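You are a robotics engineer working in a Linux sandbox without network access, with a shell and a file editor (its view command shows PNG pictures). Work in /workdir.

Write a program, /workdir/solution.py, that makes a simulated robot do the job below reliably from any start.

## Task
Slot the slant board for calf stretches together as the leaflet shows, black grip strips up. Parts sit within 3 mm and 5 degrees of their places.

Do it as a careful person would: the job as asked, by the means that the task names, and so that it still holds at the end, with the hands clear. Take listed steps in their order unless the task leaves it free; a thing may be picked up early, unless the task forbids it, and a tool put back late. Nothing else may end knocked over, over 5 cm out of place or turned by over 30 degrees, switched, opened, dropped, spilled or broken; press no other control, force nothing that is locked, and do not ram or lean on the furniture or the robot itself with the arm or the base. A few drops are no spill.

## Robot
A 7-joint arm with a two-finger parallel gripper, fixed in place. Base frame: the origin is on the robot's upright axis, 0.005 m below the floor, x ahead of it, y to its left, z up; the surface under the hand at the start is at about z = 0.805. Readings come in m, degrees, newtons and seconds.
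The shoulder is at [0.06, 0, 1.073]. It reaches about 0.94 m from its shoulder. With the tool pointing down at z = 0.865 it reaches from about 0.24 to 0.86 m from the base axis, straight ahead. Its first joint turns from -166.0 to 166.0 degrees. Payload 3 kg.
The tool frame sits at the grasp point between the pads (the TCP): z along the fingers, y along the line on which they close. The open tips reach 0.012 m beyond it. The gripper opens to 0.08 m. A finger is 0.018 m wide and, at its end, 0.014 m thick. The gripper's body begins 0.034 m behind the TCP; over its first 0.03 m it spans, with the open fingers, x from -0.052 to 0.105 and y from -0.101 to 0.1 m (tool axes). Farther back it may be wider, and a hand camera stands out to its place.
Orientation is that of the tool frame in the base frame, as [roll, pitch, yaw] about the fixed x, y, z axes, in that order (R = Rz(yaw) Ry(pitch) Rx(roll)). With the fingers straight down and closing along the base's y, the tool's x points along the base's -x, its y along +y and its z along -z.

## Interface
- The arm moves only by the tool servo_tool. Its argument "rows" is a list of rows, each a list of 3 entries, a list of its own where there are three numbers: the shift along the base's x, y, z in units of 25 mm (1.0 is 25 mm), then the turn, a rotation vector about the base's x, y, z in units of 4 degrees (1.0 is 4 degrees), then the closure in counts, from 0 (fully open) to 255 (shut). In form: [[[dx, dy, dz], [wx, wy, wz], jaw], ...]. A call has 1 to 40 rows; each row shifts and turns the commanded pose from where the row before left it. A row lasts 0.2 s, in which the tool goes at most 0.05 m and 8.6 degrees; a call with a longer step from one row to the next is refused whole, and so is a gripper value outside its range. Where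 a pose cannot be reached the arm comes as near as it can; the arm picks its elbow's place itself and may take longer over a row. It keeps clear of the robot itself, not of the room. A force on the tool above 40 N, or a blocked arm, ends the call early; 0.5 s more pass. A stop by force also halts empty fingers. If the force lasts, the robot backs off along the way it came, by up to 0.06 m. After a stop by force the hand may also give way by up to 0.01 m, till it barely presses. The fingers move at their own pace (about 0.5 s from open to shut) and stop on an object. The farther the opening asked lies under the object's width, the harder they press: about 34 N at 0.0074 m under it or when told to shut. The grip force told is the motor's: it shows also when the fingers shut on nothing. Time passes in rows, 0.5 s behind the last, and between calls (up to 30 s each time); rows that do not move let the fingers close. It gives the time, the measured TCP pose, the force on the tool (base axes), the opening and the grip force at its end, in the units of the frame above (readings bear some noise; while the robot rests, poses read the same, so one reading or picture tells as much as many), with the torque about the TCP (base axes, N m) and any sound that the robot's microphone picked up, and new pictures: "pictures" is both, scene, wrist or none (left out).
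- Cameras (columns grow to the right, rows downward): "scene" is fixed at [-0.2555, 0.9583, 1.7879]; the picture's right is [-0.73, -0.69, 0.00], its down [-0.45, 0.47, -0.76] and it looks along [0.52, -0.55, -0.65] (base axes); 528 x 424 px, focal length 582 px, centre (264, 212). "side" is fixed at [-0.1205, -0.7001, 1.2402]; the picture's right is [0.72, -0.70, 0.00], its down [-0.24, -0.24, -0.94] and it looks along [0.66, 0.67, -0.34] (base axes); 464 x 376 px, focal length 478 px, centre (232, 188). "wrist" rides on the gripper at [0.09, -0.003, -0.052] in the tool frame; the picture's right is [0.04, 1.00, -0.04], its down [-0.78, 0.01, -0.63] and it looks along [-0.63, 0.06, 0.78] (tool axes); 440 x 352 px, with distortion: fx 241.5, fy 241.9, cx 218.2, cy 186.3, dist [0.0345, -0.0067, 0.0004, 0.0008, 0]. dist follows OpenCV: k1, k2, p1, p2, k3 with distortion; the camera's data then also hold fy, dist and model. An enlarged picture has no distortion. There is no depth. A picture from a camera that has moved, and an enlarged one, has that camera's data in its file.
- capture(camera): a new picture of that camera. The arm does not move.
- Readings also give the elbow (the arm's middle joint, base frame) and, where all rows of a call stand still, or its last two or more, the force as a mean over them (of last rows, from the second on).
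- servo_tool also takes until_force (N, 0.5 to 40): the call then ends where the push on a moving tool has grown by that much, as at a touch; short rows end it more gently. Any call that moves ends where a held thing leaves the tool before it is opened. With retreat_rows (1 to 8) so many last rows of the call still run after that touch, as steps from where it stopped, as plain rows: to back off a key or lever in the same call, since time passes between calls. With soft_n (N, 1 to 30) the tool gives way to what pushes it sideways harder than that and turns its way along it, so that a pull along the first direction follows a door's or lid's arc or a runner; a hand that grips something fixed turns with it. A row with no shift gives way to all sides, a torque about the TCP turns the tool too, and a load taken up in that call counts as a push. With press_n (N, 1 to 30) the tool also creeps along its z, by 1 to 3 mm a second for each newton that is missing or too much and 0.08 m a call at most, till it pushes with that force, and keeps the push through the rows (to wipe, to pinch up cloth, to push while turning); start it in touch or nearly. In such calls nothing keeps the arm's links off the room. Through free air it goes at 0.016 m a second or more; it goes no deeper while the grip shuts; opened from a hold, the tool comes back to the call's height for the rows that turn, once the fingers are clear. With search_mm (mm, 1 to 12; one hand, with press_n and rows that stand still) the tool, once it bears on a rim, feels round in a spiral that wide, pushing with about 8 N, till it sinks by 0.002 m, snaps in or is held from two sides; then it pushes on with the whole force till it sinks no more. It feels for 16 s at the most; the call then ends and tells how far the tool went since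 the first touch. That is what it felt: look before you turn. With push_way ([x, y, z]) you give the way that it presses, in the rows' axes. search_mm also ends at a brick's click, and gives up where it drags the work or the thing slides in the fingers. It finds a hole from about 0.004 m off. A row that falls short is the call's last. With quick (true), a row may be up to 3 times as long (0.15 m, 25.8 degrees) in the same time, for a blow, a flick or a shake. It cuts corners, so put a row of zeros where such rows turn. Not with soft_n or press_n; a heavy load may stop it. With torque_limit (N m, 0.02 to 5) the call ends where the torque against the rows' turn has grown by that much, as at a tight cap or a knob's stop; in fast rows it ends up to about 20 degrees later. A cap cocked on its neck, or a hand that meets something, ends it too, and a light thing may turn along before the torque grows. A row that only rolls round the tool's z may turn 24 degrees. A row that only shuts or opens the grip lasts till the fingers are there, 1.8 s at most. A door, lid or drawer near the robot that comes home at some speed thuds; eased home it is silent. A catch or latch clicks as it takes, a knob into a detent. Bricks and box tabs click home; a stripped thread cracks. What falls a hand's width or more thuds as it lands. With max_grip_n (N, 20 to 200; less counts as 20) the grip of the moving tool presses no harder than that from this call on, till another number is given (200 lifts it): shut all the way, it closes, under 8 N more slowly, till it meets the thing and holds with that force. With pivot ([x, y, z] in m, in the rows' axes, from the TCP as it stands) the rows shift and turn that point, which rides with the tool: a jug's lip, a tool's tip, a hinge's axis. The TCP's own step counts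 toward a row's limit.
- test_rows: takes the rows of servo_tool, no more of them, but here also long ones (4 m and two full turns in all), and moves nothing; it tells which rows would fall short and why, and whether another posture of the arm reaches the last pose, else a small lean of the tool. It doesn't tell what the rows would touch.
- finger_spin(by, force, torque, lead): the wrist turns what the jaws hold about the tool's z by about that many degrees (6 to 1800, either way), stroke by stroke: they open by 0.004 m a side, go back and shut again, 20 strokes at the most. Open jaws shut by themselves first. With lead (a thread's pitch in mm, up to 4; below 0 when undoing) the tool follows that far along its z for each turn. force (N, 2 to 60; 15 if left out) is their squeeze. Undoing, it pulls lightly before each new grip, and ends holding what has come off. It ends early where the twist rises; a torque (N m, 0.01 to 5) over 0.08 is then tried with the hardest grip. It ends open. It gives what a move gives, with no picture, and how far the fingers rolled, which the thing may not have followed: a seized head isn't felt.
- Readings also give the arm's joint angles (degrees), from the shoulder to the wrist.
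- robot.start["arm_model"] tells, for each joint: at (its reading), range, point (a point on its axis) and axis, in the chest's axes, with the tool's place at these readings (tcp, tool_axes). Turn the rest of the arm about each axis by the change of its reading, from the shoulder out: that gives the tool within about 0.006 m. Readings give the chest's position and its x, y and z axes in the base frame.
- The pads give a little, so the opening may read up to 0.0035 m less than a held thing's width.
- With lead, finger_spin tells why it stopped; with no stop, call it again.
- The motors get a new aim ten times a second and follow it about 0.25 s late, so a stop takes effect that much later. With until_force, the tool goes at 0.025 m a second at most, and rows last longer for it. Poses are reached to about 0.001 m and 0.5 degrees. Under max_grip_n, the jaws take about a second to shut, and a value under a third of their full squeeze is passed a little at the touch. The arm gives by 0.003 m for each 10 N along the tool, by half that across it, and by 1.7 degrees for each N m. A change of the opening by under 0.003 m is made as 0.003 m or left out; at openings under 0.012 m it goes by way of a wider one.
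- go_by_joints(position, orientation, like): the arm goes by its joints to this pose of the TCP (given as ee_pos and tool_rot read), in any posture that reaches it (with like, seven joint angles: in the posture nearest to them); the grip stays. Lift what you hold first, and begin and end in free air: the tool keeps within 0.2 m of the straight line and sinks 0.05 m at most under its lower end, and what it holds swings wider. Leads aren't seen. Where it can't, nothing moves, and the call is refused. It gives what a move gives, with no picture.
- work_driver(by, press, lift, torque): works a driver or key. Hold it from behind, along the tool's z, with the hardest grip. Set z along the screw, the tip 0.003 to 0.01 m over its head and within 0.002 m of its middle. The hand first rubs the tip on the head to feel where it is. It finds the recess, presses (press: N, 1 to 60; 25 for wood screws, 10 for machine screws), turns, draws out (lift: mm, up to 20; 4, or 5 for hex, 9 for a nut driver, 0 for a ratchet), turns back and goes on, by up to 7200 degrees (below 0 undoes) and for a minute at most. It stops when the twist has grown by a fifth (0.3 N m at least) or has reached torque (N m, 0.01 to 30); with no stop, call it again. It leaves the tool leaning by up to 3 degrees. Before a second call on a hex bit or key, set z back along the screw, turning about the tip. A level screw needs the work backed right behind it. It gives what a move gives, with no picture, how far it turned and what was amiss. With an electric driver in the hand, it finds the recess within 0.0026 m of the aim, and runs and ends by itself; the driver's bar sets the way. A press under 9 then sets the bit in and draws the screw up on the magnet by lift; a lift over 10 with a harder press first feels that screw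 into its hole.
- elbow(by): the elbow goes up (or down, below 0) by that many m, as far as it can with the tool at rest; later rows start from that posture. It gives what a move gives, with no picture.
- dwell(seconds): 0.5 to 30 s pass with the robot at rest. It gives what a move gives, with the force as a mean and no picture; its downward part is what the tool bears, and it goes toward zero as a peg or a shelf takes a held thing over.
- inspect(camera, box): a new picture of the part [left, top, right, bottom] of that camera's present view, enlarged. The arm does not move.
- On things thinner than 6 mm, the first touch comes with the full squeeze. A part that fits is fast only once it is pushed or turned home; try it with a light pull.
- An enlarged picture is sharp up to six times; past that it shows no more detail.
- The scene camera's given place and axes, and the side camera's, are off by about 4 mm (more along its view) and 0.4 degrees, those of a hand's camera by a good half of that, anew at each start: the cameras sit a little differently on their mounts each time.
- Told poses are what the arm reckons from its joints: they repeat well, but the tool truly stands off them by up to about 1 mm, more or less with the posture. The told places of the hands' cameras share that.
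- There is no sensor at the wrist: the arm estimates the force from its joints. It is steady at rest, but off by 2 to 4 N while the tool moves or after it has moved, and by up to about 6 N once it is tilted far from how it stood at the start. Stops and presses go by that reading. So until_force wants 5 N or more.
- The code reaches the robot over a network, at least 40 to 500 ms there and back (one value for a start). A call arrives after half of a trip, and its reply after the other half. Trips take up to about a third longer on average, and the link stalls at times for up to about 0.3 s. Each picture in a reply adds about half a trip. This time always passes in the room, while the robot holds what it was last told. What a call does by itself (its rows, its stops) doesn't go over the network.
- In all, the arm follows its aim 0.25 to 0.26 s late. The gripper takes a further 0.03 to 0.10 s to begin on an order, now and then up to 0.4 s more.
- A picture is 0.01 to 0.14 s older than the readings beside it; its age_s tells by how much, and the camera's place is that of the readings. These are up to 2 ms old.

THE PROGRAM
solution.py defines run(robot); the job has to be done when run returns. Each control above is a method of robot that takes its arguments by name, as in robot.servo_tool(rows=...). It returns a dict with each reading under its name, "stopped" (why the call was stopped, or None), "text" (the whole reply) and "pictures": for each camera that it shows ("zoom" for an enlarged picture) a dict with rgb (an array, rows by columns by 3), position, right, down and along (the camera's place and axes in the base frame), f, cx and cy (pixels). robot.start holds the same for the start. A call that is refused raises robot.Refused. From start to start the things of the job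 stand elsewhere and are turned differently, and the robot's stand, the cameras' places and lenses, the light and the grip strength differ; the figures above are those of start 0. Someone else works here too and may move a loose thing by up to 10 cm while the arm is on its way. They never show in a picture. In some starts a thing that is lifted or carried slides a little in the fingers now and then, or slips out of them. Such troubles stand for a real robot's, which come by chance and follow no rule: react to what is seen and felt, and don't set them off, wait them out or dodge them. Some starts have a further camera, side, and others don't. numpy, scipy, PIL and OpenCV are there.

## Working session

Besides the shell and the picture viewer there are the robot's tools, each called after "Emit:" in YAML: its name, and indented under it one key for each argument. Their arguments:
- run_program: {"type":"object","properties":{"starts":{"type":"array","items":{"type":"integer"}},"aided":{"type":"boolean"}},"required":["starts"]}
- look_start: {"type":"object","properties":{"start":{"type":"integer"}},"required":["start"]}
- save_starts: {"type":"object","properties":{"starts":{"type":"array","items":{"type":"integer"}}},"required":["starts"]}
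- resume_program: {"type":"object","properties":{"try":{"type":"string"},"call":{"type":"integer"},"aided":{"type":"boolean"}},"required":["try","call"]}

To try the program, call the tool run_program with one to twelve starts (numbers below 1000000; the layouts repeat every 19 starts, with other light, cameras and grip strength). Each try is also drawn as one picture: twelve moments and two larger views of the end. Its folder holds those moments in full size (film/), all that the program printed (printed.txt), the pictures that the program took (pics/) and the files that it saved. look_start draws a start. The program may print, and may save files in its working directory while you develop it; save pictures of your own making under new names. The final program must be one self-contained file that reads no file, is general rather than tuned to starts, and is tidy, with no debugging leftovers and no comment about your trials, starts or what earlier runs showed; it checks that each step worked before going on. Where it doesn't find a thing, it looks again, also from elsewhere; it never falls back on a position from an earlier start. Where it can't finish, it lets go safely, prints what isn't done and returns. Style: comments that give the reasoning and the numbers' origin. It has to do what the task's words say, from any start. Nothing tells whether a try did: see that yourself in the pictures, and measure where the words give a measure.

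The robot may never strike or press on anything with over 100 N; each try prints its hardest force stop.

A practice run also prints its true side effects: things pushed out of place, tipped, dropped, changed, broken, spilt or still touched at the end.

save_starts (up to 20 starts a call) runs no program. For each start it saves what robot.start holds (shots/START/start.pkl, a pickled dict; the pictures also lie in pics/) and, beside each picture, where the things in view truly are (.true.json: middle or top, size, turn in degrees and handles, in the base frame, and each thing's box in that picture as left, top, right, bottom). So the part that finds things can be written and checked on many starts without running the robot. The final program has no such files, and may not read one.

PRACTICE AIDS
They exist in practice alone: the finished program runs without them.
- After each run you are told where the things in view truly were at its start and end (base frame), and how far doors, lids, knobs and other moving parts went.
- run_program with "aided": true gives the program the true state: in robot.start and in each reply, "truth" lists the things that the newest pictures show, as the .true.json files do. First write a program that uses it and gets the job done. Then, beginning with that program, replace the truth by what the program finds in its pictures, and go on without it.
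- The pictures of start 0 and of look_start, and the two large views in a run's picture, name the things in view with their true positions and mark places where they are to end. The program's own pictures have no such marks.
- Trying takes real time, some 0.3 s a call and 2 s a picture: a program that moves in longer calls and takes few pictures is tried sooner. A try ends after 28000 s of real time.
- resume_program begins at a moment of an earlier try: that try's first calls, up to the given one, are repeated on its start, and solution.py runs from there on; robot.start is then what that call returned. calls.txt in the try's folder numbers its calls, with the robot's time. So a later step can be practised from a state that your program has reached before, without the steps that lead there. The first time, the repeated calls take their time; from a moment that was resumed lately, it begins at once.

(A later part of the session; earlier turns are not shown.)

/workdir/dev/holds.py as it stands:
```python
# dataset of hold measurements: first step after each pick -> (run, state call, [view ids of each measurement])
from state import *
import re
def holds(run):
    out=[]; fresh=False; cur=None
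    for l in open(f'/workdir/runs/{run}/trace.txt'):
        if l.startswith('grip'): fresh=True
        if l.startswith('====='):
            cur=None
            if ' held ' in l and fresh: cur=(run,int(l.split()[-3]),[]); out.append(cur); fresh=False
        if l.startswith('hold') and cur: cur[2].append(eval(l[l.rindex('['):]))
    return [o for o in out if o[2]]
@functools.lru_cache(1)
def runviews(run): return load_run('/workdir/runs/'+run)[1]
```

```bash
cd /workdir && cat src/60_job.py; cat dev/hooks.py; cat dev/t24.py
```

```text
# --------------------------------------------------------------------------------------
# The job. Each step is chosen from what is known at that moment, so that after a mishap
# the same loop takes up the work again.
# --------------------------------------------------------------------------------------

class Job:
    def __init__(self, robot):
        self.arm = Arm(robot)
        self.scene = Scene(self.arm)
        self.planner = Planner(self.arm, self.scene)
        self.move = None    # how the held part was picked up, and what for
        self.tries = 0      # attempts to put the held part down
        self.presses = collections.Counter()    # per step: presses on a part that was not home
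        self.troubles = collections.Counter()   # per step and kind of trouble
        self.upset = False  # whether the last step has failed

    def prepare(self):
        scene = self.scene
        scene.find_plate()
        scene.calibrate()
        near = -np.sign(scene.plate.pose[:3, 1] @ (scene.plate.pose[:3, 3] - self.arm.shoulder))
        scene.steps = leaflet(scene.scale, near)

    def step(self):
        scene = self.scene
        due = scene.to_come()[0]
        if scene.held:
            self.tries += 1
            if self.tries > 4:
                self.put_back()
            elif self.tries > 3:
                self.put_aside()
            elif self.move.spot:
                self.set_down(self.move.spot)
            else:
                self.insert(due)
            return
        if scene.leads or all(part.name != due.name for part in scene.loose):
            scene.search()
        for part in scene.loose:
            for place in twins(due.name, due.place) if part.name == due.name else ():
                # A part that is jammed on its way in is no farther off than this.
                near = np.less(apart(part.pose, scene.plate.pose @ place), (20, 35)).all()
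                if near and self.presses[len(scene.built)] < 4:
                    self.finish(part, place)
                    return
        self.pick(self.choose(due))

    # ---- picking up and setting down -----------------------------------------------

    def choose(self, due):
        """The next move, made sure of by a close look at the part and its neighbours."""
        arm, scene, seen = self.arm, self.scene, []
        while True:
            move = next(filter(None, self.planner.choices()), None)
            if not move:
                scene.take_stock(scene.survey())
                raise Trouble(f"no {due.name} is to be had")
            if move.part in seen:
                return move
            part, tool = move.part, move.part.pose @ move.grip.frame
            around = part.corners()[:, None] + box([-30, 30], [-30, 30], [0])
            views = scene.close_views((tool[:3, 3] + part.middle()) / 2, arm.polar(tool)[3], around.reshape(-1, 3))
            scene.track(part, views)
            for other in scene.loose:
                scene.refresh(other, views if other is not part else [])
            seen.append(part)

    def pick(self, move):
        arm, scene, (part, grip, opening, _) = self.arm, self.scene, move
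        dbg('grip', part.name, untwist(inv(top_of(part.name, part.scale)) @ grip.frame), 'roll', grip.roll, 'w', grip.width, opening, arm.spare_reach(part.pose @ grip.rolled), arm.polar(part.pose @ grip.rolled), move.spot and (move.spot.middle().round(), move.spot.pose[2, :3].round()))
        arm.jaw = arm.counts(opening)
        scene.go(arm.drawn_in(part.pose @ grip.rolled @ shift(z=-APPROACH), 2))
        # The more the hand is tilted, the less its told pose agrees with that of the last look.
        doubt = max(tilt_of(arm.pose) / 12, 1)
        scene.track(part, [arm.look(part.corners())], doubt * np.array([1, 1, 0.4, 0.2, 0.2, 1]))
        tool = part.pose @ grip.rolled
        self.planner.failed.append(tool)
        if arm.move(tool, 25, until_force=9) and apart(arm.pose, tool)[0] > 4:
            scene.forget(part)
            raise Trouble(f"the fingers met something at the {part.name}")
        arm.set_jaws(0)
        # Closing lines the part up with the pads; only its errors along them remain.
        error = untwist(inv(arm.pose) @ tool) * [1, 0, 1, 0, 1, 0]
        scene.loose.remove(part)
        scene.held = part.at(twist(error) @ inv(grip.frame), held=True)
        self.move, self.tries = move, 0
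        if not self.holds():
            raise Trouble(f"the {part.name} is not in the fingers")
        up = part.pose[:3, 2] if lean(part.pose) < 40 else Z
        arm.move(arm.drawn_in(shift(*30 * up) @ arm.aim, 2), 60)
        self.planner.failed.pop()
        self.presses[len(scene.built)] = 0

    def holds(self):
        """The pads give, so the opening reads up to 3.5 mm less than the part's width."""
        width = self.move.grip.width
        return abs(self.arm.opening - width + 1.5) < 3 + 0.1 * width

    def present_grip(self):
        return Grip(inv(self.scene.held.pose), self.move.grip.width)

    def let_go(self, part):
        """Open the jaws, leaving the held part as given, and back away."""
        arm, scene = self.arm, self.scene
        arm.set_jaws(self.move.grip.width + 10)
        scene.held = None
        scene.loose.append(part)
        arm.move(arm.aim @ shift(z=-APPROACH), 50)

    def set_down(self, spot):
        arm, scene = self.arm, self.scene
        scene.hover(spot.pose @ inv(scene.held.pose))
        scene.measure_hold()
        tool = spot.pose @ inv(scene.held.pose)
        if not self.planner.opening_for(spot, self.present_grip(), scene.others()):
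            self.tries = max(self.tries, 3)
            raise Trouble(f"the {spot.name} has turned in the fingers")
        scene.go(shift(z=45) @ tool)
        self.planner.used_spots.append(spot.middle())
        self.lower(tool)
        if not -8 < arm.pose[2, 3] - tool[2, 3] < 8:
            self.tries = max(self.tries, 3)
            raise Trouble(f"the desk is not where the {spot.name} was to be set down")
        self.let_go(spot)

    def lower(self, tool):
        """Down until the held part touches, slowly over the last stretch."""
        if not self.arm.move(shift(z=8) @ tool, 25, until_force=8):
            self.arm.move(shift(z=-12) @ tool, 8, until_force=6)
        dbg('lowered', untwist(self.arm.pose @ inv(tool))[3:], (self.arm.pose - tool)[:3, 3])

    def put_aside(self):
        """Get rid of a part that can't go where it was meant to, to take it anew."""
        arm, scene, grip = self.arm, self.scene, self.present_grip()
        part = scene.held.at(arm.pose @ scene.held.pose)
        for up in stances(part.name):
            spot = self.planner.spot_for(part, grip, up)
            if spot:
                self.set_down(spot)
                return
        self.put_back()

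    def put_back(self):
        """Lower the held part where it was picked up, however it sits in the fingers."""
        arm, scene = self.arm, self.scene
        tool = self.move.part.pose @ self.move.grip.rolled
        scene.hover(tool)
        self.lower(tool)
        self.let_go(scene.held.at(arm.pose @ scene.held.pose))

    # ---- putting together ----------------------------------------------------------

    def entry(self):
        entry = self.planner.entry(self.present_grip())
        if not entry:
            self.tries = max(self.tries, 3)
            raise Trouble(f"the {self.scene.held.name} can't be put in the way it is held")
        return entry

    def insert(self, due):
        arm, scene = self.arm, self.scene
        scene.hover(self.entry().tool(0))
        scene.measure_hold()
        entry, views = self.entry(), []
        # The held part hides the seat from straight above, so look from 40 mm to either side.
        for side in (-1, 1):
            arm.move(shift(*40 * side * entry.seat[:3, 1]) @ shift(z=max(entry.gates[0] + 20, 75))
                     @ entry.seat @ entry.grip.frame, 100)
            views.append(arm.look(scene.plate.corners()))
        scene.measure_build(views, scene.carriers(due.name))
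        entry = self.entry()
        arm.move(entry.tool(entry.gates[0] + 40))
        arm.move(entry.tool(entry.gates[0] + 22), 60)
        scene.measure_hold(self.move.grip.roll, scene.cameras)
        entry = self.entry()
        if not self.slot_in(entry):
            arm.move(entry.tool(entry.gates[0] + 10), 30)
            raise Trouble(f"the {due.name} does not go in")
        part = scene.held.at(entry.seat)
        self.let_go(part)
        if part.name == "slat":
            self.press(part)

    def slot_in(self, entry):
        """Lower the part through its gates. The fits leave about 0.5 mm a side, which is less
        than the arm's error, so the part circles a little while it bears lightly on each."""
        arm, up, stop = self.arm, entry.up, entry.stop
        clear = entry.gates[0] + 1.5 + HOLE_RADIUS * np.sin(np.radians(entry.tilt))

        def show(what):
            dbg(what, ((carry(arm.pose @ inv(entry.grip.frame), entry.mates) - carry(entry.seat, entry.mates)) @ entry.seat[:3, :3]).ravel(), 'aim', entry.height(arm.aim), 'stop', stop, entry.tilt)

        arm.move(entry.tool(clear + 12), 25, until_force=12)
        arm.move(entry.tool(clear), 20, until_force=7)
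        if entry.height(arm.pose) > clear + 5:
            show('blocked')
            return False
        arm.settle(entry.tool(clear), carry(inv(entry.grip.frame), entry.mates), up)
        show('settled')
        for gate in entry.gates:
            if entry.height(arm.aim) > gate + 5:
                arm.nudge((gate + 1 - entry.height(arm.aim)) * up, 15, until_force=7)
            arm.stir(-up, min(entry.height(arm.aim) - max(gate - 2, stop - 0.3), 5), 1.8)
            show('stirred')
        for radius, force in zip((2.2, 3, 3, 2.2, 4, 3, 4, 2), (7, 7, 7, 9, 9, 11, 11, 11)):
            # A slat is let go half-way; the other parts go on until they bear on their seats.
            arm.nudge((stop - (0.3 if stop else 6) - entry.height(arm.aim)) * up, 8, until_force=force)
            show('lowered')
            if entry.height(arm.pose) < stop + 2:
                # What sinks well past its seat has missed it.
                return entry.height(arm.pose) > -3.5
            arm.stir(-up, 2.5, radius)
        return False

    def press(self, part):
        """Push a part home with the shut fingertips.

        A slat that was let go leaning jams on its pegs under a straight push. So the fingers
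        first follow the arc of its raised edge, which swings it level."""
        arm, scale, up = self.arm, part.scale, part.pose[:3, 2]
        top = part.pose @ top_of(part.name, scale) @ shift(z=-TIP)
        top = min((top, top @ turn(180 * Z)), key=lambda tool: abs(arm.polar(tool)[3] - 20))
        uphill = unit(Z - up[2] * up)
        arm.jaw = arm.counts(0)
        if apart(arm.aim, top)[0] < 80 and apart(arm.aim, top)[1] < 60:
            arm.move(shift(*28 * up) @ top, 60)
        else:
            self.scene.go(shift(*45 * up) @ top)
        if part.name == "slat":
            for along, above in ((2, 16), (-6.5, 9.5), (-8.5, -2)):
                arm.move(shift(*(along * uphill + above * up) * scale) @ top, 10, until_force=7)
                dbg('arc', untwist(inv(top) @ arm.pose))
            arm.nudge(6 * up)
            arm.move(shift(*14 * up) @ top, 60)
        arm.move(shift(*-3 * up) @ top, 15, until_force=10)
        dbg('pressed', untwist(inv(top) @ arm.pose))
        arm.nudge(APPROACH * up, 80)

    def finish(self, part, place):
        """Count a part on its seat as built in, once it is seen to be home."""
        arm, scene = self.arm, self.scene
        part.place = place
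        while True:
            part.pose = scene.seat(part.name, place)
            arm.jaw = arm.counts(FULLY_OPEN)
            top = (part.pose @ top_of(part.name, part.scale))[:3, 3]
            views = scene.close_views(top, arm.polar(arm.pose)[3], scene.plate.corners())
            scene.measure_build(views, scene.carriers(part.name) + [part])
            if scene.is_home(part):
                break
            self.presses[len(scene.built)] += 1
            if self.presses[len(scene.built)] > 2:
                scene.forget(part)
                raise Trouble(f"the {part.name} is not home")
            self.press(part.at(scene.seat(part.name, place)))
        scene.loose.remove(part)
        scene.built.append(part)
        scene.desk.stale = True

    def review(self):
        """A last look at all bars, for a later step may have lifted an earlier one."""
        scene = self.scene
        bars = [part for part in scene.built if part.name in BARS]
        self.arm.jaw = self.arm.counts(FULLY_OPEN)
        amiss = []
        for some in (bars[3:], bars[:3]):
            views = scene.close_views(some[1].middle(), 0, np.concatenate([bar.corners() for bar in bars]))
            scene.measure_build(views, some)
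            amiss += [part for part in some if not scene.is_home(part)]
        for part in amiss:
            self.press(part.at(scene.seat(part.name, part.place)))
        if amiss:
            raise Trouble("a bar was off its seat")

    # ---- mishaps -------------------------------------------------------------------

    def regroup(self):
        """After a step has failed: back off, and take note if the part has left the fingers."""
        arm, scene = self.arm, self.scene
        arm.send([arm.aim] * 3)
        if scene.held and not self.holds():
            scene.leads.append(scene.held.at(arm.pose @ scene.held.pose).middle())
            scene.held = None
            arm.set_jaws(arm.opening + 10)
        if arm.pose[2, 3] < scene.skyline():
            arm.move(arm.drawn_in(arm.aim @ shift(z=-25 if scene.held else -APPROACH), 2), 40)
        if not scene.held:
            arm.jaw = arm.counts(FULLY_OPEN)

    def attempt(self, action):
        """Whether the action worked. If not, the trouble is told and counted."""
        try:
            if self.upset:
                self.upset = False
                self.regroup()
            action()
            return True
        except (Trouble, self.arm.robot.Refused) as trouble:
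            print(f"Trouble: {trouble}.")
            dbg('TROUBLE', trouble)
            self.troubles[len(self.scene.built), str(trouble)] += 1
            self.upset = True
            return False

    def work(self):
        """Whether the board got done. A smooth job takes some 35 steps; it is given up after
        four times as many, or when one part has met the same trouble five times."""
        scene = self.scene
        for _ in range(140):
            action = self.step if scene.to_come() else self.review if scene.steps else self.prepare
            if self.attempt(action) and action == self.review:
                return True
            if max(self.troubles.values(), default=0) >= 5:
                break
        return False

    def leave(self):
        """Put down what is still in the fingers, and lift the hand clear of everything."""
        arm, scene = self.arm, self.scene
        for action in (self.put_aside, self.put_back, self.put_back):
            self.attempt(lambda: scene.held and action())
        self.attempt(lambda: scene.hover(arm.aim))


def run(robot):
    job = Job(robot)
    try:
        done = job.work()
    finally:
        job.leave()
    if done:
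        print("The slant board is put together.")
    elif not job.scene.steps:
        print("Not done: nothing is built, for the base plate could not be found and measured.")
    elif job.scene.to_come():
        print("Not done. Still to be put in:", ", ".join(part.name for part in job.scene.to_come()))
    else:
        print("Not done: all parts were put in, but the last look did not show every bar on its seat.")

# ---- development hooks ----
import pickle, time, traceback
_LOG = []; _T0 = time.time(); _views = []; _ov = {}; _f = open('trace.txt', 'w')
def dbg(*a):
    print(*[np.round(x, 2) if isinstance(x, (np.ndarray, float, np.floating)) else x for x in a], file=_f, flush=True)
np.set_printoptions(suppress=True, linewidth=200, legacy='1.25')
class _Spy:
    def __init__(s, r): s.r = r; s.start = r.start; s.Refused = r.Refused; s.n = 0; s.truth = {}
    def __getattr__(s, k):
        def f(**a):
            s.n += 1
            r = getattr(s.r, k)(**a)
            if 'truth' in r and k == 'inspect': _LOG.append((s.n, r['truth']))
            if 'ee_pos' in r:
                extra = [l for l in r['text'].split('\n') if l.split(':')[0] not in ('time_s','ee_pos','tool_rot','wrist_force','wrist_torque','gripper_width','finger_force','joint angles','elbow','chest position','chest axes','mean force',"joints allow a turn about the tool's z of")]
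                dbg('   #%d t%.0f' % (s.n, r['time_s']), len(a.get('rows', [])), {q: v for q, v in a.items() if q not in ('rows', 'push_way')} or '', np.array(r['ee_pos']) * 1000, 'F', r['wrist_force'], 'w', round(r['gripper_width'] * 1000, 1), r['finger_force'], 'q', np.array(r['joint angles']).astype(int), *extra)
            return r
        return f
_look = Arm.look
def look(self, *a, **k):
    v = _look(self, *a, **k); v.id = self.robot.n; _views.append((v.id, v.tool, self.opening, _cams.index(v.camera), v.hand)); return v
Arm.look = look
_send = Arm.send
def send(self, *a, **k):
    r = _send(self, *a, **k); _f.seek(_f.tell() - 1); dbg(' lag', (self.pose - self.aim)[:3, 3].round(1), untwist(self.pose @ inv(self.aim))[3:].round(1)); return r
Arm.send = send
_judge = judge
def judge(part, views, others=(), *a, **k):
    sc = _judge(part, views, others, *a, **k)
    for v in views:
        pts = v.edge_points(part, others)[0]
        _ov.setdefault(getattr(v, 'id', 0), []).append((part.name, part.held, part.pose, part.scale, sc, v.project(carry(part.stretched(v.tool), pts)).astype('f2')))
    return sc
RESUME = None
import io
class _P(pickle.Pickler):
    def persistent_id(s, o):
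        if isinstance(o, _Spy): return ('spy',)
        if isinstance(o, Shape): return ('shape', [k for k, v in SHAPES.items() if v is o][0])
        if isinstance(o, type) and globals().get(o.__name__) is o and (o.__module__ == Job.__module__ or o is Move): return ('class', o.__name__)
_step = Job.step
def step(self):
    dbg('=====', self.scene.to_come()[0].name, len(self.scene.built), 'held' if self.scene.held else '', self.arm.robot.n, 'cpu %.0f' % time.process_time())
    with open('state_%d.pkl' % self.arm.robot.n, 'wb') as f: _P(f).dump(self.__dict__)
    return _step(self)
Job.step = step
_prepare = Job.prepare
def prepare(self):
    if not RESUME: return _prepare(self)
    spy = self.arm.robot
    class U(pickle.Unpickler):
        def persistent_load(s, p): return spy if p[0] == 'spy' else SHAPES[p[1]] if p[0] == 'shape' else globals()[p[1]]
    self.__dict__.update(U(io.BytesIO(_STATE)).load()); spy.n = RESUME; self.arm.take(spy.start); _cams[:] = [self.arm.camera] + self.scene.cameras
Job.prepare = prepare
_ainit = Arm.__init__
def _arminit(self, robot):
    if RESUME: self.robot = robot; self.shoulder = np.array([60, 0, 1073.])
    else: _ainit(self, robot)
Arm.__init__ = _arminit
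_run = run
def run(robot):
    spy = _Spy(robot)
    try: _run(spy)
    except Exception: dbg(traceback.format_exc()); raise
    finally:
        dbg('real', time.time() - _T0, 'cpu', time.process_time())
        pickle.dump(dict(truth=_LOG, views=_views, ov=_ov, cam=[(c.error, c.grey) for c in _cams]), open('log.pkl', 'wb'))
_cams = []; _ci = Camera.__init__
def _cinit(self, *a): _ci(self, *a); _cams.append(self)
Camera.__init__ = _cinit
from holds import *
run='020_start39'; L,D,ids,cam=load_run('/workdir/runs/'+run); W=[w[0] for w in L['views'] if w[3]==0]; V=[D[i] for i in W[6:13]]
sc=load_state(run,min(int(f.split('_')[-1][:-4]) for f in glob.glob(f'/workdir/runs/{run}/state_*'))).scene; p=sc.plate
from scipy.optimize import least_squares
def analyse(run):
    L,D,ids,cam=load_run('/workdir/runs/'+run); W=[w[0] for w in L['views'] if w[3]==0]; V=[D[i] for i in W[6:13]]
    p=load_state(run,min(int(f.split('_')[-1][:-4]) for f in glob.glob(f'/workdir/runs/{run}/state_*'))).scene.plate; M=[]; P0=p.pose; s0=p.scale
    for v in V:
        q=p.at(p.pose)
        for _ in range(2): fit([q],[v],[10,10,10,1,1,3],(),(8,8,5,3,2,1,.6))
        m=Match(v,q,(),.6); m.part=p; M.append(m); v.f0=v.focal
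    print(run,'f',round(cam.lens['f']) if cam.lens else '', untwist(P0)[[0,1,2,5]],untwist(cam.error))
    for wf in (1e4,1):
        def res(x,each=False):
            p.pose=P0@twist(np.r_[x[:3],0,0,x[3]]); p.scale=s0+x[4]/100; cam.error=twist(x[5:11]); R=[]
            for m in M: m.view.focal=m.view.f0*(1+x[11]/100); R.append(m.errors()[0]/m.per_mm*m.weights)
            return [np.sqrt(np.mean(r**2)) for r in R] if each else np.r_[np.concatenate(R),x[5:11]/[2.5,2.5,5,.3,.3,.3],x[11]*wf]
        x=least_squares(res,np.zeros(12)).x; print('  ',np.array(res(x,True)),untwist(p.pose)[[0,1,2,5]],round(p.scale,3),x[5:])
for r in ('020_start39','018_start15','020_start21','020_start48'): analyse(r)
```

```bash
cd /workdir && cat src/40_arm.py; cat build.sh; ls runs | tail -30; ls dev
```

```text
# --------------------------------------------------------------------------------------
# The arm and its camera.
# --------------------------------------------------------------------------------------

class Trouble(Exception):
    """A step did not work."""


DOWN = turn(180 * Y)    # fingers down, the camera looking along +x


def tool_axes(heading, pitch=0.0):
    """The camera looks towards the heading; pitch turns it further down."""
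    return turn(heading * Z) @ turn(pitch * Y) @ DOWN


def tilt_of(tool):
    return 180 - lean(tool)


def between(a, b, share):
    return a @ twist(untwist(inv(a) @ b) * share)


class Arm:
    def __init__(self, robot):
        self.robot = robot
        self.take(robot.start)
        # Rows count from the commanded pose, which the sticky joints miss by some 0.5 mm.
        self.aim = self.pose
        self.jaw = self.counts(self.opening)
        model = robot.start["arm_model"]
        self.shoulder = 1000 * (np.array(robot.start["chest position"]) + model["point"][0])
        pictures = robot.start["pictures"]
        self.mount = inv(self.pose) @ camera_pose(pictures["wrist"])
        self.camera = Camera("wrist", pictures["wrist"])

    def take(self, reply):
        self.reply = reply
        self.pose = pose(Rotation.from_euler("xyz", reply["tool_rot"], degrees=True).as_matrix(),
                         1000 * np.array(reply["ee_pos"]))
        self.opening = 1000 * reply["gripper_width"]
        self.force = np.array(reply["wrist_force"])

    @staticmethod
    def counts(opening):
        return int(np.clip(round(255 * (1 - opening / FULLY_OPEN)), 0, 255))

    def send(self, frames, **options):
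        """One row for each pose. Returns why the arm stopped early, or None."""
        for first in range(0, len(frames), 40):
            path = [self.aim] + frames[first:first + 40]
            rows = [[((b - a)[:3, 3] / 25).tolist(), (untwist(b @ inv(a))[3:] / 4).tolist(), self.jaw]
                    for a, b in zip(path, path[1:])]
            self.take(self.robot.servo_tool(rows=rows, **options))
            if self.reply["stopped"]:
                self.aim = self.pose
                if "left the tool" in self.reply["stopped"]:
                    raise Trouble("the part has slipped out of the fingers")
                return self.reply["stopped"]
            self.aim = path[-1]
        return None

    def move(self, goal, speed=150.0, **options):
        """Straight to the goal, at so many mm a second."""
        distance, angle = apart(self.aim, goal)
        count = int(max(distance / (0.2 * speed), angle / min(speed / 10, 8))) + 1
        return self.send([between(self.aim, goal, (k + 1) / count) for k in range(count)],
                         **options)

    def nudge(self, step, speed=25.0, **options):
        return self.move(shift(*step) @ self.aim, speed, **options)

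    def set_jaws(self, opening, **options):
        self.jaw = self.counts(opening)
        self.send([self.aim] * 2, **options)

    def polar(self, frame):
        """A tool pose as bearing from the shoulder, reach, height, turn of the hand against
        that bearing, and tilt. The wrist turns from -119 to 209 degrees in these terms."""
        out = frame[:3, 3] - self.shoulder
        tilt = np.cross(-Z, frame[:3, 2])
        tilt = unit(tilt) * np.degrees(np.arccos(np.clip(-frame[2, 2], -1, 1)))
        heading = bearing(-(turn(-tilt) @ frame)[:3, 0])
        azimuth = bearing(out)
        return np.r_[azimuth, norm(out[:2]), frame[2, 3], wrap(heading - azimuth - 45) + 45,
                     carry(turn(-azimuth * Z), tilt)]

    def from_polar(self, polar):
        azimuth, reach, height, hand = polar[:4]
        return (shift(*self.shoulder[:2]) @ turn(azimuth * Z) @ shift(reach, 0, height)
                @ turn(polar[4:]) @ tool_axes(hand))

    def spare_reach(self, frame):
        """How much farther the arm could stretch. Its last bend lies 207 mm behind the
        TCP, and the links from there to the shoulder add up to 807 mm."""
        wrist = carry(frame, -207 * Z) - self.shoulder
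        along = wrist @ frame[:3, 2]
        return 719 - np.hypot(np.sqrt(wrist @ wrist - along ** 2) - 88, along)

    def wrist(self, frame):
        """With the elbow up: the wrist's place, its bend, and the hand's turn on it.

        Upper arm and forearm span 327 and 393 mm; the forearm's axis dips 12 degrees more."""
        fingers, last = frame[:3, 2], carry(frame, -207 * Z) - self.shoulder
        forearm = unit(last) - 0.5 * Z
        for _ in range(4):
            link = unit(forearm - (forearm @ fingers) * fingers)
            wrist = last - 88 * link
            cosine = (wrist @ wrist + 393 ** 2 - 327 ** 2) / (2 * 393 * norm(wrist))
            dip = np.degrees(np.arccos(min(cosine, 1))) + 12
            forearm = carry(turn(dip * unit(np.cross(Z, wrist))), unit(wrist))
        return wrist, np.degrees(np.arccos(forearm @ fingers)), wrap(bearing(-link @ frame[:3, :3]) - 45) + 45

    def reaches(self, frame):
        """Whether the pose keeps clear of the joints' limits and of a straight wrist. The
        more the hand is tilted, the more depends on the elbow, so the wider the margins."""
        margin = max(tilt_of(frame) - 25, 0) / 2
        if self.spare_reach(frame) < 4 + 2 * margin or not -125 < self.polar(frame)[3] < 200:
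            return False
        _, bend, hand = self.wrist(frame)
        return bend > 12 + margin and margin - 116 < hand < 200 - margin

    def raise_elbow(self):
        """The elbow drifts sideways as the arm works; on top it is clear of the desk."""
        elbow = 1000 * np.array(self.reply["elbow"]) - self.shoulder
        if abs(elbow @ unit(np.cross(Z, self.wrist(self.pose)[0]))) > 80:
            self.take(self.robot.elbow(by=0.2))
            self.aim = self.pose

    def drawn_in(self, frame, spare=15.0):
        """The pose, moved towards the robot as far as it takes to be in easy reach."""
        polar = self.polar(frame)
        while self.spare_reach(self.from_polar(polar)) < spare:
            polar[1] -= 2
        return self.from_polar(polar)

    def travel(self, goal, height):
        """Round the robot to the goal, crossing over at no less than the height."""
        start, end = self.polar(self.aim), self.polar(goal)
        stations = [start]
        for polar in (start, end):
            raised = shift(z=max(height - polar[2], 0)) @ self.from_polar(polar)
            stations.append(self.polar(self.drawn_in(raised)))
        stations = np.array(stations + [end])
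        # Rows of at most 42 mm and 7.5 degrees, the first and last ones shorter.
        legs = np.diff(stations, axis=0)
        lengths = norm(np.c_[np.radians(legs[:, 0]) * stations[:, 1].max(), legs[:, 1:3]], axis=1)
        angles = abs(legs[:, 0] + legs[:, 3]) + norm(legs[:, 4:], axis=1) + abs(legs[:, 0]) / 2
        marks = np.r_[0, np.cumsum(np.maximum(lengths / 42, angles / 7.5) + 1e-6)]
        steps = np.r_[0.3, 0.6, np.ones(int(marks[-1])), 0.6, 0.3]
        moments = np.cumsum(steps) / steps.sum() * marks[-1]
        path = np.transpose([np.interp(moments, marks, column) for column in stations.T])
        stopped = self.send([self.from_polar(polar) for polar in path])
        if stopped:
            raise Trouble(f"the arm stopped on its way ({stopped})")
        # With no load on the tool, a lasting gap between aim and pose is an error in the aim.
        self.aim = between(self.aim, self.pose, 0.25)
        self.raise_elbow()

    def viewpoint(self, point, distance, heading, pitch):
        """A tool pose that has the point in the middle of the camera's clear field, which
        lies 28 degrees off the fingers."""
        axes = tool_axes(heading, pitch)
        ahead = self.mount[:3, 3] + carry(turn(-28 * Y), distance * Z)
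        return self.leant_in(shift(*(point - carry(axes, ahead))) @ axes, point)

    def leant_in(self, frame, point, spare=20.0):
        """The pose, swung about the point towards the robot until it is in easy reach."""
        swing = turn(unit(np.cross(point - self.shoulder, Z)))
        for _ in range(45):
            if self.spare_reach(frame) < spare:
                frame = shift(*point) @ swing @ shift(*-point) @ frame
        return self.drawn_in(frame)

    def look(self, points, camera=None):
        """A picture enlarged to frame the points, from a fixed camera or else the hand's."""
        blocks = [carry(self.pose, block) for block in hand_blocks(self.opening)]
        if camera:
            blocks.append(carry(self.pose, CAMERA_BLOCK))
            place = camera_pose(camera.lens) @ camera.error
            cube = box([-1, 1], [-1, 1], [-1, 1])
            joints = self.shoulder, 1000 * np.array(self.reply["elbow"]), carry(self.pose, -230 * Z)
            blocks += [np.r_[a + 65 * cube, b + 65 * cube] for a, b in zip(joints, joints[1:])]
        else:
            camera, place = self.camera, self.pose @ self.mount
        reply = self.robot.inspect(camera=camera.name, box=camera.crop(carry(inv(place), points)))
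        return View(reply["pictures"]["zoom"], camera, self.pose, blocks,
                    norm(points.mean(0) - place[:3, 3]))

    def settle(self, goal, points, axis):
        """Nudge the tool until the points (in its frame) are within 0.8 mm of where the goal
        has them, seen along the axis. The joints stick and jump, so it gets no better."""
        for _ in range(2):
            misses = carry(goal, points) - carry(self.pose, points)
            misses -= np.outer(misses @ axis, axis)
            if norm(misses, axis=1).max() < 0.8:
                return
            spin = untwist(goal @ inv(self.pose))[3:] @ axis
            middle = carry(self.pose, points).mean(0)
            self.send([shift(*(middle + 0.4 * misses.mean(0))) @ turn(0.4 * spin * axis)
                       @ shift(*-middle) @ self.aim])

    def stir(self, way, advance, radius):
        """Advance while circling three times, out to the radius and back to the middle."""
        side = unit(np.cross(way, self.aim[:3, 0]))
        rows = np.arange(1, 27)
        radii = np.interp(rows, [1, 24, 26], [0.45 * radius, radius, 0])
        depths = np.interp(rows, [0, 2, 20], [0, 0.4 * advance, advance])
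        return self.send([shift(*(carry(turn(45 * row * way), size * side) + depth * way)) @ self.aim
                          for row, size, depth in zip(rows, radii, depths)])

#!/bin/bash
# build.sh [RUNDIR CALL] : with arguments, embeds the saved state for resume_program; EXTRA=file adds test code
cd /workdir; cat src/*.py dev/hooks.py $EXTRA > solution.py
if [ -n "$1" ]; then python3 -c "
import base64,zlib;print('import base64,zlib; RESUME = $2; _STATE = zlib.decompress(base64.b64decode(%r))'%base64.b64encode(zlib.compress(open('runs/$1/state_$2.pkl','rb').read())))" >> solution.py; fi
python3 -m py_compile solution.py
015_start14
015_start16
015_start4
016_start0
016_start11
016_start3
017_start0
017_start11
017_start3
018_start12
018_start15
018_start18
018_start21
018_start22
018_start25
018_start26
018_start30
018_start32
019_start0
019_start16
019_start3
019_start9
020_start21
020_start30
020_start32
020_start39
020_start43
020_start46
020_start48
020_start55
35_find_v2.py
50_job_v1.py
50_scene_v2.py
60_job_v2.py
chk.py
colstat.py
common.py
drop.py
ed.py
geofit.py
holds.py
hooks.py
ortho0.py
replay.py
show.py
src_v1
state.py
sum.sh
t10.py
t11.py
t12.py
t13.py
t14.py
t15.py
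t16.py
t17.py
t18.py
t19.py
t2.py
t20.py
t21.py
t22.py
t23.py
t24.py
t3.py
t4.py
t5.py
t6.py
t7.py
t8.py
t9.py
tfind.py
tr.sh
x1.py
x_one.py
```

```bash
cd /workdir && cat dev/common.py dev/replay.py dev/holds.py dev/state.py dev/chk.py dev/sum.sh dev/ed.py; ls runs/020_start39 | head -50; ls shots | head -30; du -sh runs; df -h /workdir | tail -1
```

```text
import json,pickle,glob,sys,numpy as np
sys.path.insert(0,'/workdir')
from mont import mont
def truth(s):
    s%=19; th={}
    for f in glob.glob(f'/workdir/shots/{s}/pics/000_*.true.json'):
        for t in json.load(open(f))['things']: th[(t['name'],tuple(t['centre']))]=t
    return list(th.values())
from tfind import *
def load_run(d,cam=None):
    L=pickle.load(open(d+'/log.pkl','rb')); F=sorted(glob.glob(d+'/pics/*_zoom.png'),key=lambda f:int(f.split('/')[-1].split('_')[0]))
    cams=[Camera() for _ in L['cam']]; cam=cams[0]
    for c,(e,g) in zip(cams,L['cam']): c.error,c.grey=e,g
    class D(dict):
        def __missing__(s,n):
            k=ids.index(n); f=F[k]; c=json.load(open(f[:-3]+'json')); c['rgb']=cv2.imread(f)[...,::-1]; w=L['views'][k]; s[n]=View(c,cams[w[3]] if len(w)>3 else cam,w[1],[carry(w[1],b) for b in hand_blocks(w[2])]); s[n].id=n
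            if len(w)>3: s[n].hand=w[4]
            return s[n]
    ids=[v[0] for v in L['views']]
    return L,D(),ids,cam
def overlay(v,parts,others=(),k=1.5):
    im=cv2.resize((255*(v.rgb[...,::-1]/255)**.8).astype('u1'),None,fx=k,fy=k,interpolation=cv2.INTER_CUBIC)
    for p in parts:
        for q in v.project(carry(p.stretched(v.tool),v.edge_points(p,list(parts)+list(others))[0])): cv2.circle(im,tuple(np.round(((q+.5)*k-.5)*8).astype(int)),5,(0,255,0),-1,cv2.LINE_AA,3)
    return im
np.set_printoptions(suppress=True,linewidth=200,precision=2)
# dataset of hold measurements: first step after each pick -> (run, state call, [view ids of each measurement])
from state import *
import re
def holds(run):
    out=[]; fresh=False; cur=None
    for l in open(f'/workdir/runs/{run}/trace.txt'):
        if l.startswith('grip'): fresh=True
        if l.startswith('====='):
            cur=None
            if ' held ' in l and fresh: cur=(run,int(l.split()[-3]),[]); out.append(cur); fresh=False
        if l.startswith('hold') and cur: cur[2].append(eval(l[l.rindex('['):]))
    return [o for o in out if o[2]]
@functools.lru_cache(1)
def runviews(run): return load_run('/workdir/runs/'+run)[1]
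from replay import *
import io
def dbg(*a): pass
for f in ('40_arm','45_plan','50_scene','55_planner','60_job'): exec(compile(open(f'/workdir/src/{f}.py').read(),f,'exec'))
def load_state(run,n):
    class U(pickle.Unpickler):
        def persistent_load(s,p): return None if p[0]=='spy' else SHAPES[p[1]] if p[0]=='shape' else globals()[p[1]]
    job=Job.__new__(Job); job.__dict__.update(U(open(f'/workdir/runs/{run}/state_{n}.pkl','rb')).load()); return job
def raw_views(run,job,first,last):
    """views by the index of their picture files (no log needed)"""
    F=sorted(glob.glob(f'/workdir/runs/{run}/pics/*_zoom.png'),key=lambda f:int(f.split('/')[-1].split('_')[0])); V=[]
    for f in F[first:last]:
        c=json.load(open(f[:-3]+'json')); c['rgb']=cv2.imread(f)[...,::-1]; tool=camera_pose(c)@inv(job.arm.mount)
        V.append(View(c,job.arm.camera,tool,[carry(tool,b) for b in hand_blocks(80)],420)); V[-1].id=0
    return V
# stdin lines: start  plate x y z yaw  then x y z of low, tall, wedge, wedge, heel, 5 slats (mm, from the tool's reply)
from colstat import *
exec(open('/workdir/src/30_vision.py').read()); exec(open('/workdir/src/45_plan.py').read())
for line in sys.stdin:
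    a=list(map(float,line.split())); P=shift(*a[1:4])@turn(a[4]*Z); Q=np.reshape(a[5:],(-1,3)); names=['low rib','tall rib','wedge','wedge','heel bar']+['slat']*5; out=[]
    for s in np.arange(.9,1.1,.002):
        for dy in (-.4,0,.4):   # yaw is rounded to a degree
            M=[(n,Part(n,P@turn(dy*Z)@shift(z=10*s)@f,s).middle()) for n,f in leaflet(s,1)]
            e=[min(norm(m-q) for n,m in M if n==name) for name,q in zip(names,Q)]; out.append((norm(e),s,e))
    _,s,e=min(out); print(int(a[0]),'scale %.3f (layout %.3f)'%(s,true_scale(int(a[0]))),np.round(e,1),'OK' if max(e)<3 else 'BAD')
#!/bin/bash
# sum.sh RUN [regex] : events only
grep -E "^(${2:-TROUBLE|SLID|found build|found .* False|Traceback|real})" /workdir/runs/$1/trace.txt | sed -E 's/ +/ /g; s/\[ /[/g' | cut -c1-${3:-170}
def sub(p,a,b,new):
    p='/workdir/'+p; s=open(p).read(); i=s.index(a); j=s.index(b,i) if b else len(s); open(p,'w').write(s[:i]+new+s[j:])
def rep(p,a,b):
    p='/workdir/'+p; s=open(p).read(); assert s.count(a)==1,(p,a,s.count(a)); open(p,'w').write(s.replace(a,b))
calls.txt
film
film.png
log.pkl
pics
printed.txt
solution.py
state_166.pkl
state_202.pkl
state_240.pkl
state_276.pkl
state_286.pkl
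state_296.pkl
state_320.pkl
state_324.pkl
state_33.pkl
state_333.pkl
state_353.pkl
state_357.pkl
state_455.pkl
state_494.pkl
state_533.pkl
state_573.pkl
state_583.pkl
state_592.pkl
state_632.pkl
trace.txt
0
1
10
11
12
13
14
15
16
17
18
2
3
4
5
6
7
8
9
4.0G	runs
/dev/vda        252G  5.4G   76G   7% /
```

```bash
cd /workdir && for r in runs/018_* runs/020_*; do echo $r; grep -E '^(plate|touch|camera)' $r/trace.txt | cut -c1-200; done
```

```text
runs/018_start12
plates [(0.57, array([315., 485., 823.]), 1.0074976031233873), (0.77, array([320., 480., 815.]), 1.0602770405158937)]
plate [0.91, 0.89, 0.92, 0.96, 0.93, 0.84, 0.9] [317.16 480.21 820.68   0.     0.01 -53.14] 105.18 [ 1.1   0.81 -1.8   0.11  0.25  0.02]
touch 0.08 [-0.9 -4.   4.2]
plate 0.93 [317.16 480.2  820.61   0.     0.01 -53.14] 105.18 [ 1.08  0.76 -1.74  0.1   0.25  0.02]
camera scene 0.96 [-1.39 -1.47 -3.02 -0.42 -0.29 -0.37] 15
camera side 0.78 [ 2.4  -1.74 -1.    0.24  0.07 -0.1 ] 16
runs/018_start15
plates [(0.81, array([561.,  40., 823.]), 0.9314323564408079)]
plate [0.72, 0.89, 0.97, 0.96, 0.92, 0.86, 0.91] [558.87  37.99 818.3   -0.    -0.   -98.13] 93.05 [ 0.92 -2.36  5.08 -0.02 -0.34 -0.03]
touch -1.2 [-2.4  0.6  4.6]
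plate 0.91 [558.94  38.02 819.08  -0.01  -0.02 -98.15] 93.16 [ 1.03 -1.63  4.13  0.04 -0.37 -0.01]
camera scene 0.91 [-0.57 -0.64  2.15  0.13  0.3  -0.16] 15
camera side 0.94 [-1.81 -0.31 -3.89  0.2   0.31 -0.08] 16
runs/018_start18
plates [(0.72, array([364., 409., 821.]), 0.9847226804461134), (0.72, array([364., 409., 821.]), 0.9858636486020245)]
plate [0.96, 0.93, 0.95, 0.95, 0.95, 0.9, 0.92] [363.56 407.42 822.14   0.02   0.   -48.88] 98.28 [ 1.21 -1.28 -0.32 -0.07 -0.17  0.17]
touch -0.96 [-1.2 -1.3  5.9]
plate 0.95 [363.58 407.45 822.78   0.04  -0.   -48.91] 98.36 [ 1.16 -0.74 -1.11 -0.03 -0.17  0.21]
camera scene 0.95 [ 1.49 -0.23  5.16 -0.28  0.5   0.  ] 15
camera side 0.93 [-0.81 -1.15 -0.03  0.04  0.26 -0.19] 16
runs/018_start21
plates [(0.61, array([454., 378., 835.]), 1.0188765729643985), (0.82, array([458., 376., 821.]), 1.0611748623694328)]
plate [0.8, 0.97, 0.96, 0.96, 0.95, 0.94, 0.95] [458.75 375.53 818.14  -0.01   0.   -50.3 ] 106.4 [-0.94 -2.12  1.94 -0.23  0.02 -0.07]
touch -1.26 [-1.5 -2.4  6.1]
plate 0.96 [458.81 375.6  819.14  -0.01  -0.   -50.3 ] 106.45 [-1.01 -1.41  0.9  -0.18  0.03 -0.07]
camera scene 0.94 [-0.09 -0.82 -4.58 -0.03  0.07 -0.06] 15
camera side 0.95 [ 1.16 -0.89 -0.76  0.09  0.09  0.14] 16
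runs/018_start22
plates [(0.78, array([384., 384., 819.]), 0.9441901676489288)]
plate [0.89, 0.9, 0.96, 0.97, 0.91, 0.9, 0.94] [384.52 385.2  813.16   0.01   0.01 -68.19] 95.17 [ 0.48  0.92  4.66  0.14 -0.09 -0.22]
touch -0.85 [-1.4 -0.6  6.9]
plate 0.94 [384.55 385.24 813.78   0.02   0.02 -68.2 ] 95.21 [ 0.57  1.4   3.96  0.18 -0.09 -0.23]
camera scene 0.96 [ 0.89 -2.52  0.52  0.5   0.07  0.01] 15
camera side 0.84 [ 1.57 -0.43  5.24 -0.35 -0.02  0.19] 16
runs/018_start25
plates [(0.67, array([516., 174., 825.]), 0.9609637538070523)]
plate [0.81, 0.96, 0.97, 0.95, 0.9, 0.93, 0.83] [517.45 174.08 818.7    0.05   0.01 -82.23] 96.25 [-0.46 -1.54  5.45 -0.15  0.06 -0.26]
touch -0.11 [-3.7  0.3  4.7]
plate 0.94 [517.46 174.06 818.77   0.09   0.02 -82.22] 96.25 [-0.49 -1.47  5.36 -0.14  0.07 -0.27]
camera scene 0.94 [-2.18 -0.16 -4.97  0.02 -0.45  0.05] 15
camera side 0.9 [ 0.88 -0.96 -1.57 -0.05 -0.05  0.13] 16
runs/018_start26
plates [(0.81, array([438.,  66., 815.]), 0.9231019405667538), (0.48, array([443.,  56., 814.]), 0.9937786777711916)]
plate [0.96, 0.94, 0.97, 0.96, 0.96, 0.87, 0.94] [442.84  66.42 810.42   0.01  -0.   -91.08] 93.2 [-1.96  4.77  1.2   0.02  0.15 -0.01]
touch -0.28 [-0.9 -0.1  4.6]
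plate 0.96 [442.86  66.42 810.61   0.02  -0.01 -91.07] 93.22 [-2.01  4.94  0.99  0.03  0.16 -0.01]
camera scene 0.93 [-0.15 -1.75  5.28  0.18  0.54 -0.21] 15
camera side 0.88 [-1.2  -3.54  1.93 -0.09  0.02 -0.  ] 16
runs/018_start30
plates [(0.65, array([383., 290., 816.]), 0.9877608051285975), (0.64, array([383., 290., 815.]), 0.9885783051464889)]
plate [0.94, 0.9, 0.95, 0.96, 0.94, 0.9, 0.9] [380.68 291.31 818.49  -0.01  -0.01 127.31] 98.78 [ 4.03 -1.42 -2.45 -0.16 -0.12 -0.01]
touch -0.11 [-2.  -1.6  6. ]
plate 0.95 [380.68 291.32 818.58  -0.01  -0.02 127.31] 98.78 [ 4.08 -1.36 -2.55 -0.15 -0.13 -0.01]
camera scene 0.93 [ 0.89 -2.25 -7.53  0.08  0.12  0.55] 15
camera side 0.82 [ 0.83 -0.07 -1.81  0.06 -0.07  0.04] 16
runs/018_start32
plates [(0.59, array([505., 345., 815.]), 0.9777408835602585), (0.85, array([509., 334., 810.]), 1.0566380168869638)]
plate [0.86, 0.9, 0.96, 0.96, 0.94, 0.95, 0.9] [506.65 334.88 812.22  -0.01  -0.01 -45.11] 105.66 [ 0.11 -1.73 -1.51 -0.1   0.21 -0.28]
touch -0.88 [-1.1 -1.1  4.6]
plate 0.94 [506.7  334.94 812.86  -0.02  -0.03 -45.08] 105.71 [ 0.08 -1.22 -2.22 -0.07  0.22 -0.31]
camera scene 0.93 [ 0.6  -0.26  2.4  -0.23 -0.08  0.1 ] 15
camera side 0.91 [ 0.18 -0.42  3.09  0.09  0.21 -0.02] 16
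runs/020_start21
plates [(0.59, array([452., 377., 828.]), 1.0138862622865665), (0.83, array([458., 376., 821.]), 1.060201874922187)]
plate [0.77, 0.97, 0.96, 0.96, 0.94, 0.93, 0.94] [458.66 375.51 818.14  -0.01  -0.   -50.29] 106.36 [-0.83 -2.23  2.01 -0.25  0.   -0.08]
touch -1.26 [-0.6 -2.2  5.8]
plate 0.96 [458.73 375.58 819.19  -0.01  -0.01 -50.29] 106.39 [-0.91 -1.52  0.97 -0.2   0.01 -0.08]
camera scene 0.93 [ 0.23 -0.27 -3.93  0.    0.05 -0.06] 15
camera side 0.95 [ 1.19 -0.96 -0.29  0.09  0.09  0.13] 16
runs/020_start30
plates [(0.64, array([383., 290., 816.]), 0.9871214993227831), (0.64, array([383., 290., 816.]), 0.9880168901796758)]
plate [0.93, 0.93, 0.95, 0.96, 0.93, 0.93, 0.88] [380.77 291.34 818.49  -0.    -0.02 127.33] 98.78 [ 3.96 -1.45 -2.38 -0.16 -0.13 -0.03]
touch -0.21 [-1.9 -2.5  4.6]
plate 0.95 [380.78 291.35 818.63  -0.01  -0.03 127.33] 98.8 [ 3.99 -1.34 -2.55 -0.15 -0.13 -0.04]
camera scene 0.93 [ 1.1  -2.36 -7.71  0.08  0.11  0.54] 15
camera side 0.82 [ 1.13 -0.12 -2.23  0.06 -0.08  0.04] 16
runs/020_start32
plates [(0.58, array([505., 344., 815.]), 0.9829242780808963), (0.85, array([509., 334., 810.]), 1.0566420604263707)]
plate [0.84, 0.9, 0.94, 0.97, 0.94, 0.96, 0.9] [506.69 334.81 812.17  -0.02  -0.01 -45.16] 105.62 [ 0.07 -1.64 -1.37 -0.09  0.19 -0.24]
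touch -1.13 [-0.1 -0.7  5.6]
plate 0.94 [506.74 334.87 812.98  -0.03  -0.03 -45.12] 105.69 [ 0.02 -0.98 -2.28 -0.04  0.2  -0.27]
camera scene 0.93 [-0.03 -0.3   2.56 -0.23 -0.05  0.13] 15
camera side 0.91 [-0.03 -0.43  3.66  0.09  0.22 -0.  ] 16
runs/020_start39
plates [(0.5, array([540.,  80., 822.]), 0.9680293694728415), (0.81, array([547.,  65., 827.]), 1.0664975930556582)]
plate [0.53, 0.92, 0.94, 0.24, 0.9, 0.8, 0.91] [548.32  67.56 832.18   0.    -0.03 -97.12] 106.92 [-2.03  1.63 -5.36 -0.27  0.54 -0.46]
touch 2.28 [-3.4  1.6  3.8]
plate 0.8 [548.4   67.5  830.9   -0.01  -0.07 -96.73] 106.65 [-2.39  0.36 -3.47 -0.36  0.66 -0.84]
camera scene 0.56 [ 0.63  0.29 -1.86  0.22  0.21 -0.88] 15
camera side 0.64 [ 1.52 -0.43 -0.   -0.04 -0.01 -0.4 ] 16
runs/020_start43
plates [(0.71, array([526., 203., 809.]), 1.0212984826793645), (0.71, array([526., 203., 809.]), 1.0222333110110313)]
plate [0.93, 0.92, 0.94, 0.95, 0.93, 0.89, 0.87] [525.31 199.04 813.9    0.01   0.01 -85.23] 101.96 [-2.32 -0.09 -3.51  0.26  0.02  0.  ]
touch -0.9 [-1.   0.5  5.5]
plate 0.93 [525.36 199.04 814.49   0.02   0.01 -85.26] 102.04 [-2.4   0.37 -4.28  0.29  0.04  0.03]
camera scene 0.91 [-0.89 -0.66  3.88 -0.01  0.11  0.15] 15
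camera side 0.85 [-0.93 -0.82 -0.81  0.26 -0.08 -0.16] 16
runs/020_start46
plates [(0.76, array([358., 325., 813.]), 0.9757662622671079), (0.56, array([360., 325., 819.]), 0.9914371126261204)]
plate [0.92, 0.9, 0.94, 0.95, 0.93, 0.8, 0.9] [356.47 325.09 815.13   0.02   0.   -51.95] 97.74 [ 0.44 -1.43 -2.62 -0.14  0.05 -0.04]
touch -0.47 [-0.8  1.5  5.4]
plate 0.93 [356.49 325.1  815.45   0.04  -0.   -51.95] 97.78 [ 0.4  -1.16 -3.   -0.12  0.05 -0.03]
camera scene 0.95 [-2.15 -1.51 -4.98  0.57  0.03  0.18] 15
camera side 0.91 [-0.56  0.   -4.87 -0.12 -0.03  0.23] 16
runs/020_start48
plates [(0.79, array([457., 357., 821.]), 0.973420117867219), (0.59, array([461., 354., 818.]), 1.0076874036717434)]
plate [0.96, 0.89, 0.97, 0.97, 0.88, 0.95, 0.94] [456.77 355.68 823.39   0.01  -0.   -40.56] 97.46 [ 0.99  0.06 -2.68  0.   -0.16  0.19]
touch -0.21 [-0.5 -0.9  6.3]
plate 0.96 [456.77 355.69 823.52   0.02  -0.01 -40.58] 97.47 [ 1.03  0.17 -2.86  0.01 -0.17  0.2 ]
camera scene 0.9 [-0.35  0.38 -0.36  0.16  0.02  0.07] 15
camera side 0.91 [-0.23 -2.01  2.21  0.24 -0.07 -0.08] 16
runs/020_start55
plates [(0.83, array([350., 417., 825.]), 0.9242013344739594)]
plate [0.96, 0.94, 0.97, 0.96, 0.95, 0.93, 0.91] [348.94 416.65 823.39   0.03   0.   -38.61] 92.36 [-0.65 -2.02  1.32 -0.16  0.13 -0.26]
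touch 0.69 [ 0.4 -1.9  6.5]
plate 0.97 [348.91 416.6  822.92   0.04   0.   -38.6 ] 92.31 [-0.68 -2.43  1.88 -0.19  0.14 -0.27]
camera scene 0.93 [-0.25  0.24 -2.42 -0.07  0.43 -0.14] 15
camera side 0.93 [-1.02 -1.42 -1.26 -0.02  0.09 -0.25] 16
```

```bash
cd /workdir && head -24 runs/020_start39/calls.txt | cut -c1-150; cat runs/020_start39/pics/$(ls runs/020_start39/pics | grep zoom.json | sed -n 7p); cat dev/tfind.py | head -20; grep -E '#(13|17|19|21|23|25|27|29|30) ' runs/020_start39/trace.txt | cut -c1-220
```

```text
1 4.0 s servo_tool
2 4.0 s inspect
3 6.7 s servo_tool
4 6.8 s inspect
5 9.4 s servo_tool
6 9.5 s inspect
7 12.1 s servo_tool
8 12.2 s inspect
9 14.8 s servo_tool
10 14.9 s inspect
11 17.6 s servo_tool
12 17.7 s inspect
13 25.0 s servo_tool
14 25.1 s inspect
15 25.2 s inspect
16 25.4 s inspect
17 29.6 s servo_tool
18 29.7 s inspect
19 33.7 s servo_tool
20 33.8 s inspect
21 35.9 s servo_tool
22 35.9 s inspect
23 38.4 s servo_tool
24 39.4 s elbow
{"position": [0.5599, 0.0662, 1.2275], "right": [-0.2192, 0.9735, 0.0645], "down": [0.9743, 0.2149, 0.0682], "along": [0.0525, 0.0778, -0.9956], "f": 449.3, "cx": 252.4, "cy": 230.5, "age_s": 0.029}from colstat import *
import time
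for f in ('30_vision','35_find'): exec(open(f'/workdir/src/{f}.py').read())
def tool_of(a): return pose(Rotation.from_euler('xyz',a['tool_rot'],degrees=True).as_matrix(),np.array(a['ee_pos'])*1000)
def err(p,TP):
    best=None
    for n,F,tl in TP:
        if n==p.name:
            d=p.middle()-Part(n,F,p.scale).middle(); a=wrap(bearing(p.pose[:3,0])-bearing(F[:3,0]))
            if n not in('plate','wedge'): a=wrap(2*a)/2
            if best is None or norm(d)<best[0]: best=(norm(d),a)
    return best
if __name__=='__main__':
  for st in map(int,sys.argv[1:]):
    s=true_scale(st); L=pickle.load(open(f'runs/006_start{st}/log.pkl','rb'))[:5]; cam=Camera()
    V=[View(r['pictures']['zoom'],cam,tool_of(a),80) for a,r in L]; cam.grey=np.median([v.rgb.mean() for v in V])
    TP=true_poses(truth(st),s); table=[F[2,3] for n,F,_ in TP if n=='plate'][0]-20*s; known=[]; t0=time.time(); o=''
    for n,k in (('plate',1),('tall rib',1),('heel bar',1),('low rib',1),('wedge',2),('slat',5)):
        P=find_parts(V,n,s,table,k+1,known); known+=P[:k]
        o+=' %s:'%n[:2]+' '.join('%d/%d%s'%(p.score*100,p.rough*100,'' if err(p,TP)[0]<6 and abs(err(p,TP)[1])<3 else '(X%d)'%err(p,TP)[0]) for p in P)
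   #13 t25 10  [ 606.9   67.  1141.3] F [-2.6, -2.2, -0.9] w 80.1 0.1 q [ 31  22 -30  78   8 111  -7] lag [-0.1 -0.2 -0.5] [ 0.2  0.  -0.2]
   #17 t30 18  [ 533.4   90.9 1076.6] F [-0.4, 1.5, -1.0] w 80.1 0.1 q [ 40 -12 -31 129   4  62  80] lag [ 0.7  0.  -0.2] [ 0.1  0.2 -0.1]
   #19 t34 17  [581.2 131.9 942. ] F [-1.2, -0.4, -1.1] w 80.1 0.1 q [ 39  16 -26 116   9  64   0] lag [ 0.4  0.1 -0. ] [-0.3 -0.1 -0.1]
   #21 t36 7  [561.5  -6.7 942.3] F [-1.1, 1.0, -1.7] w 80.1 0.0 q [ 33  11 -34 124   4  61 -11] lag [0.  0.2 0.3] [-0.1 -0.2 -0. ]
   #23 t38 9  [ 434.7   44.6 1051.2] F [-0.2, 1.1, -2.4] w 80.1 0.1 q [ 30 -37 -24 157 -19  49  14] lag [-0.7  0.2 -0.6] [-0.2 -0.  -0.1]
   #30 t55 32  [546.   52.7 859.8] F [-2.0, 0.6, -1.5] w 0.0 23.7 q [ 30  12 -22 139  10  28   5] lag [-0.5  0.   0.6] [ 0.2 -0.1  0.3]
```

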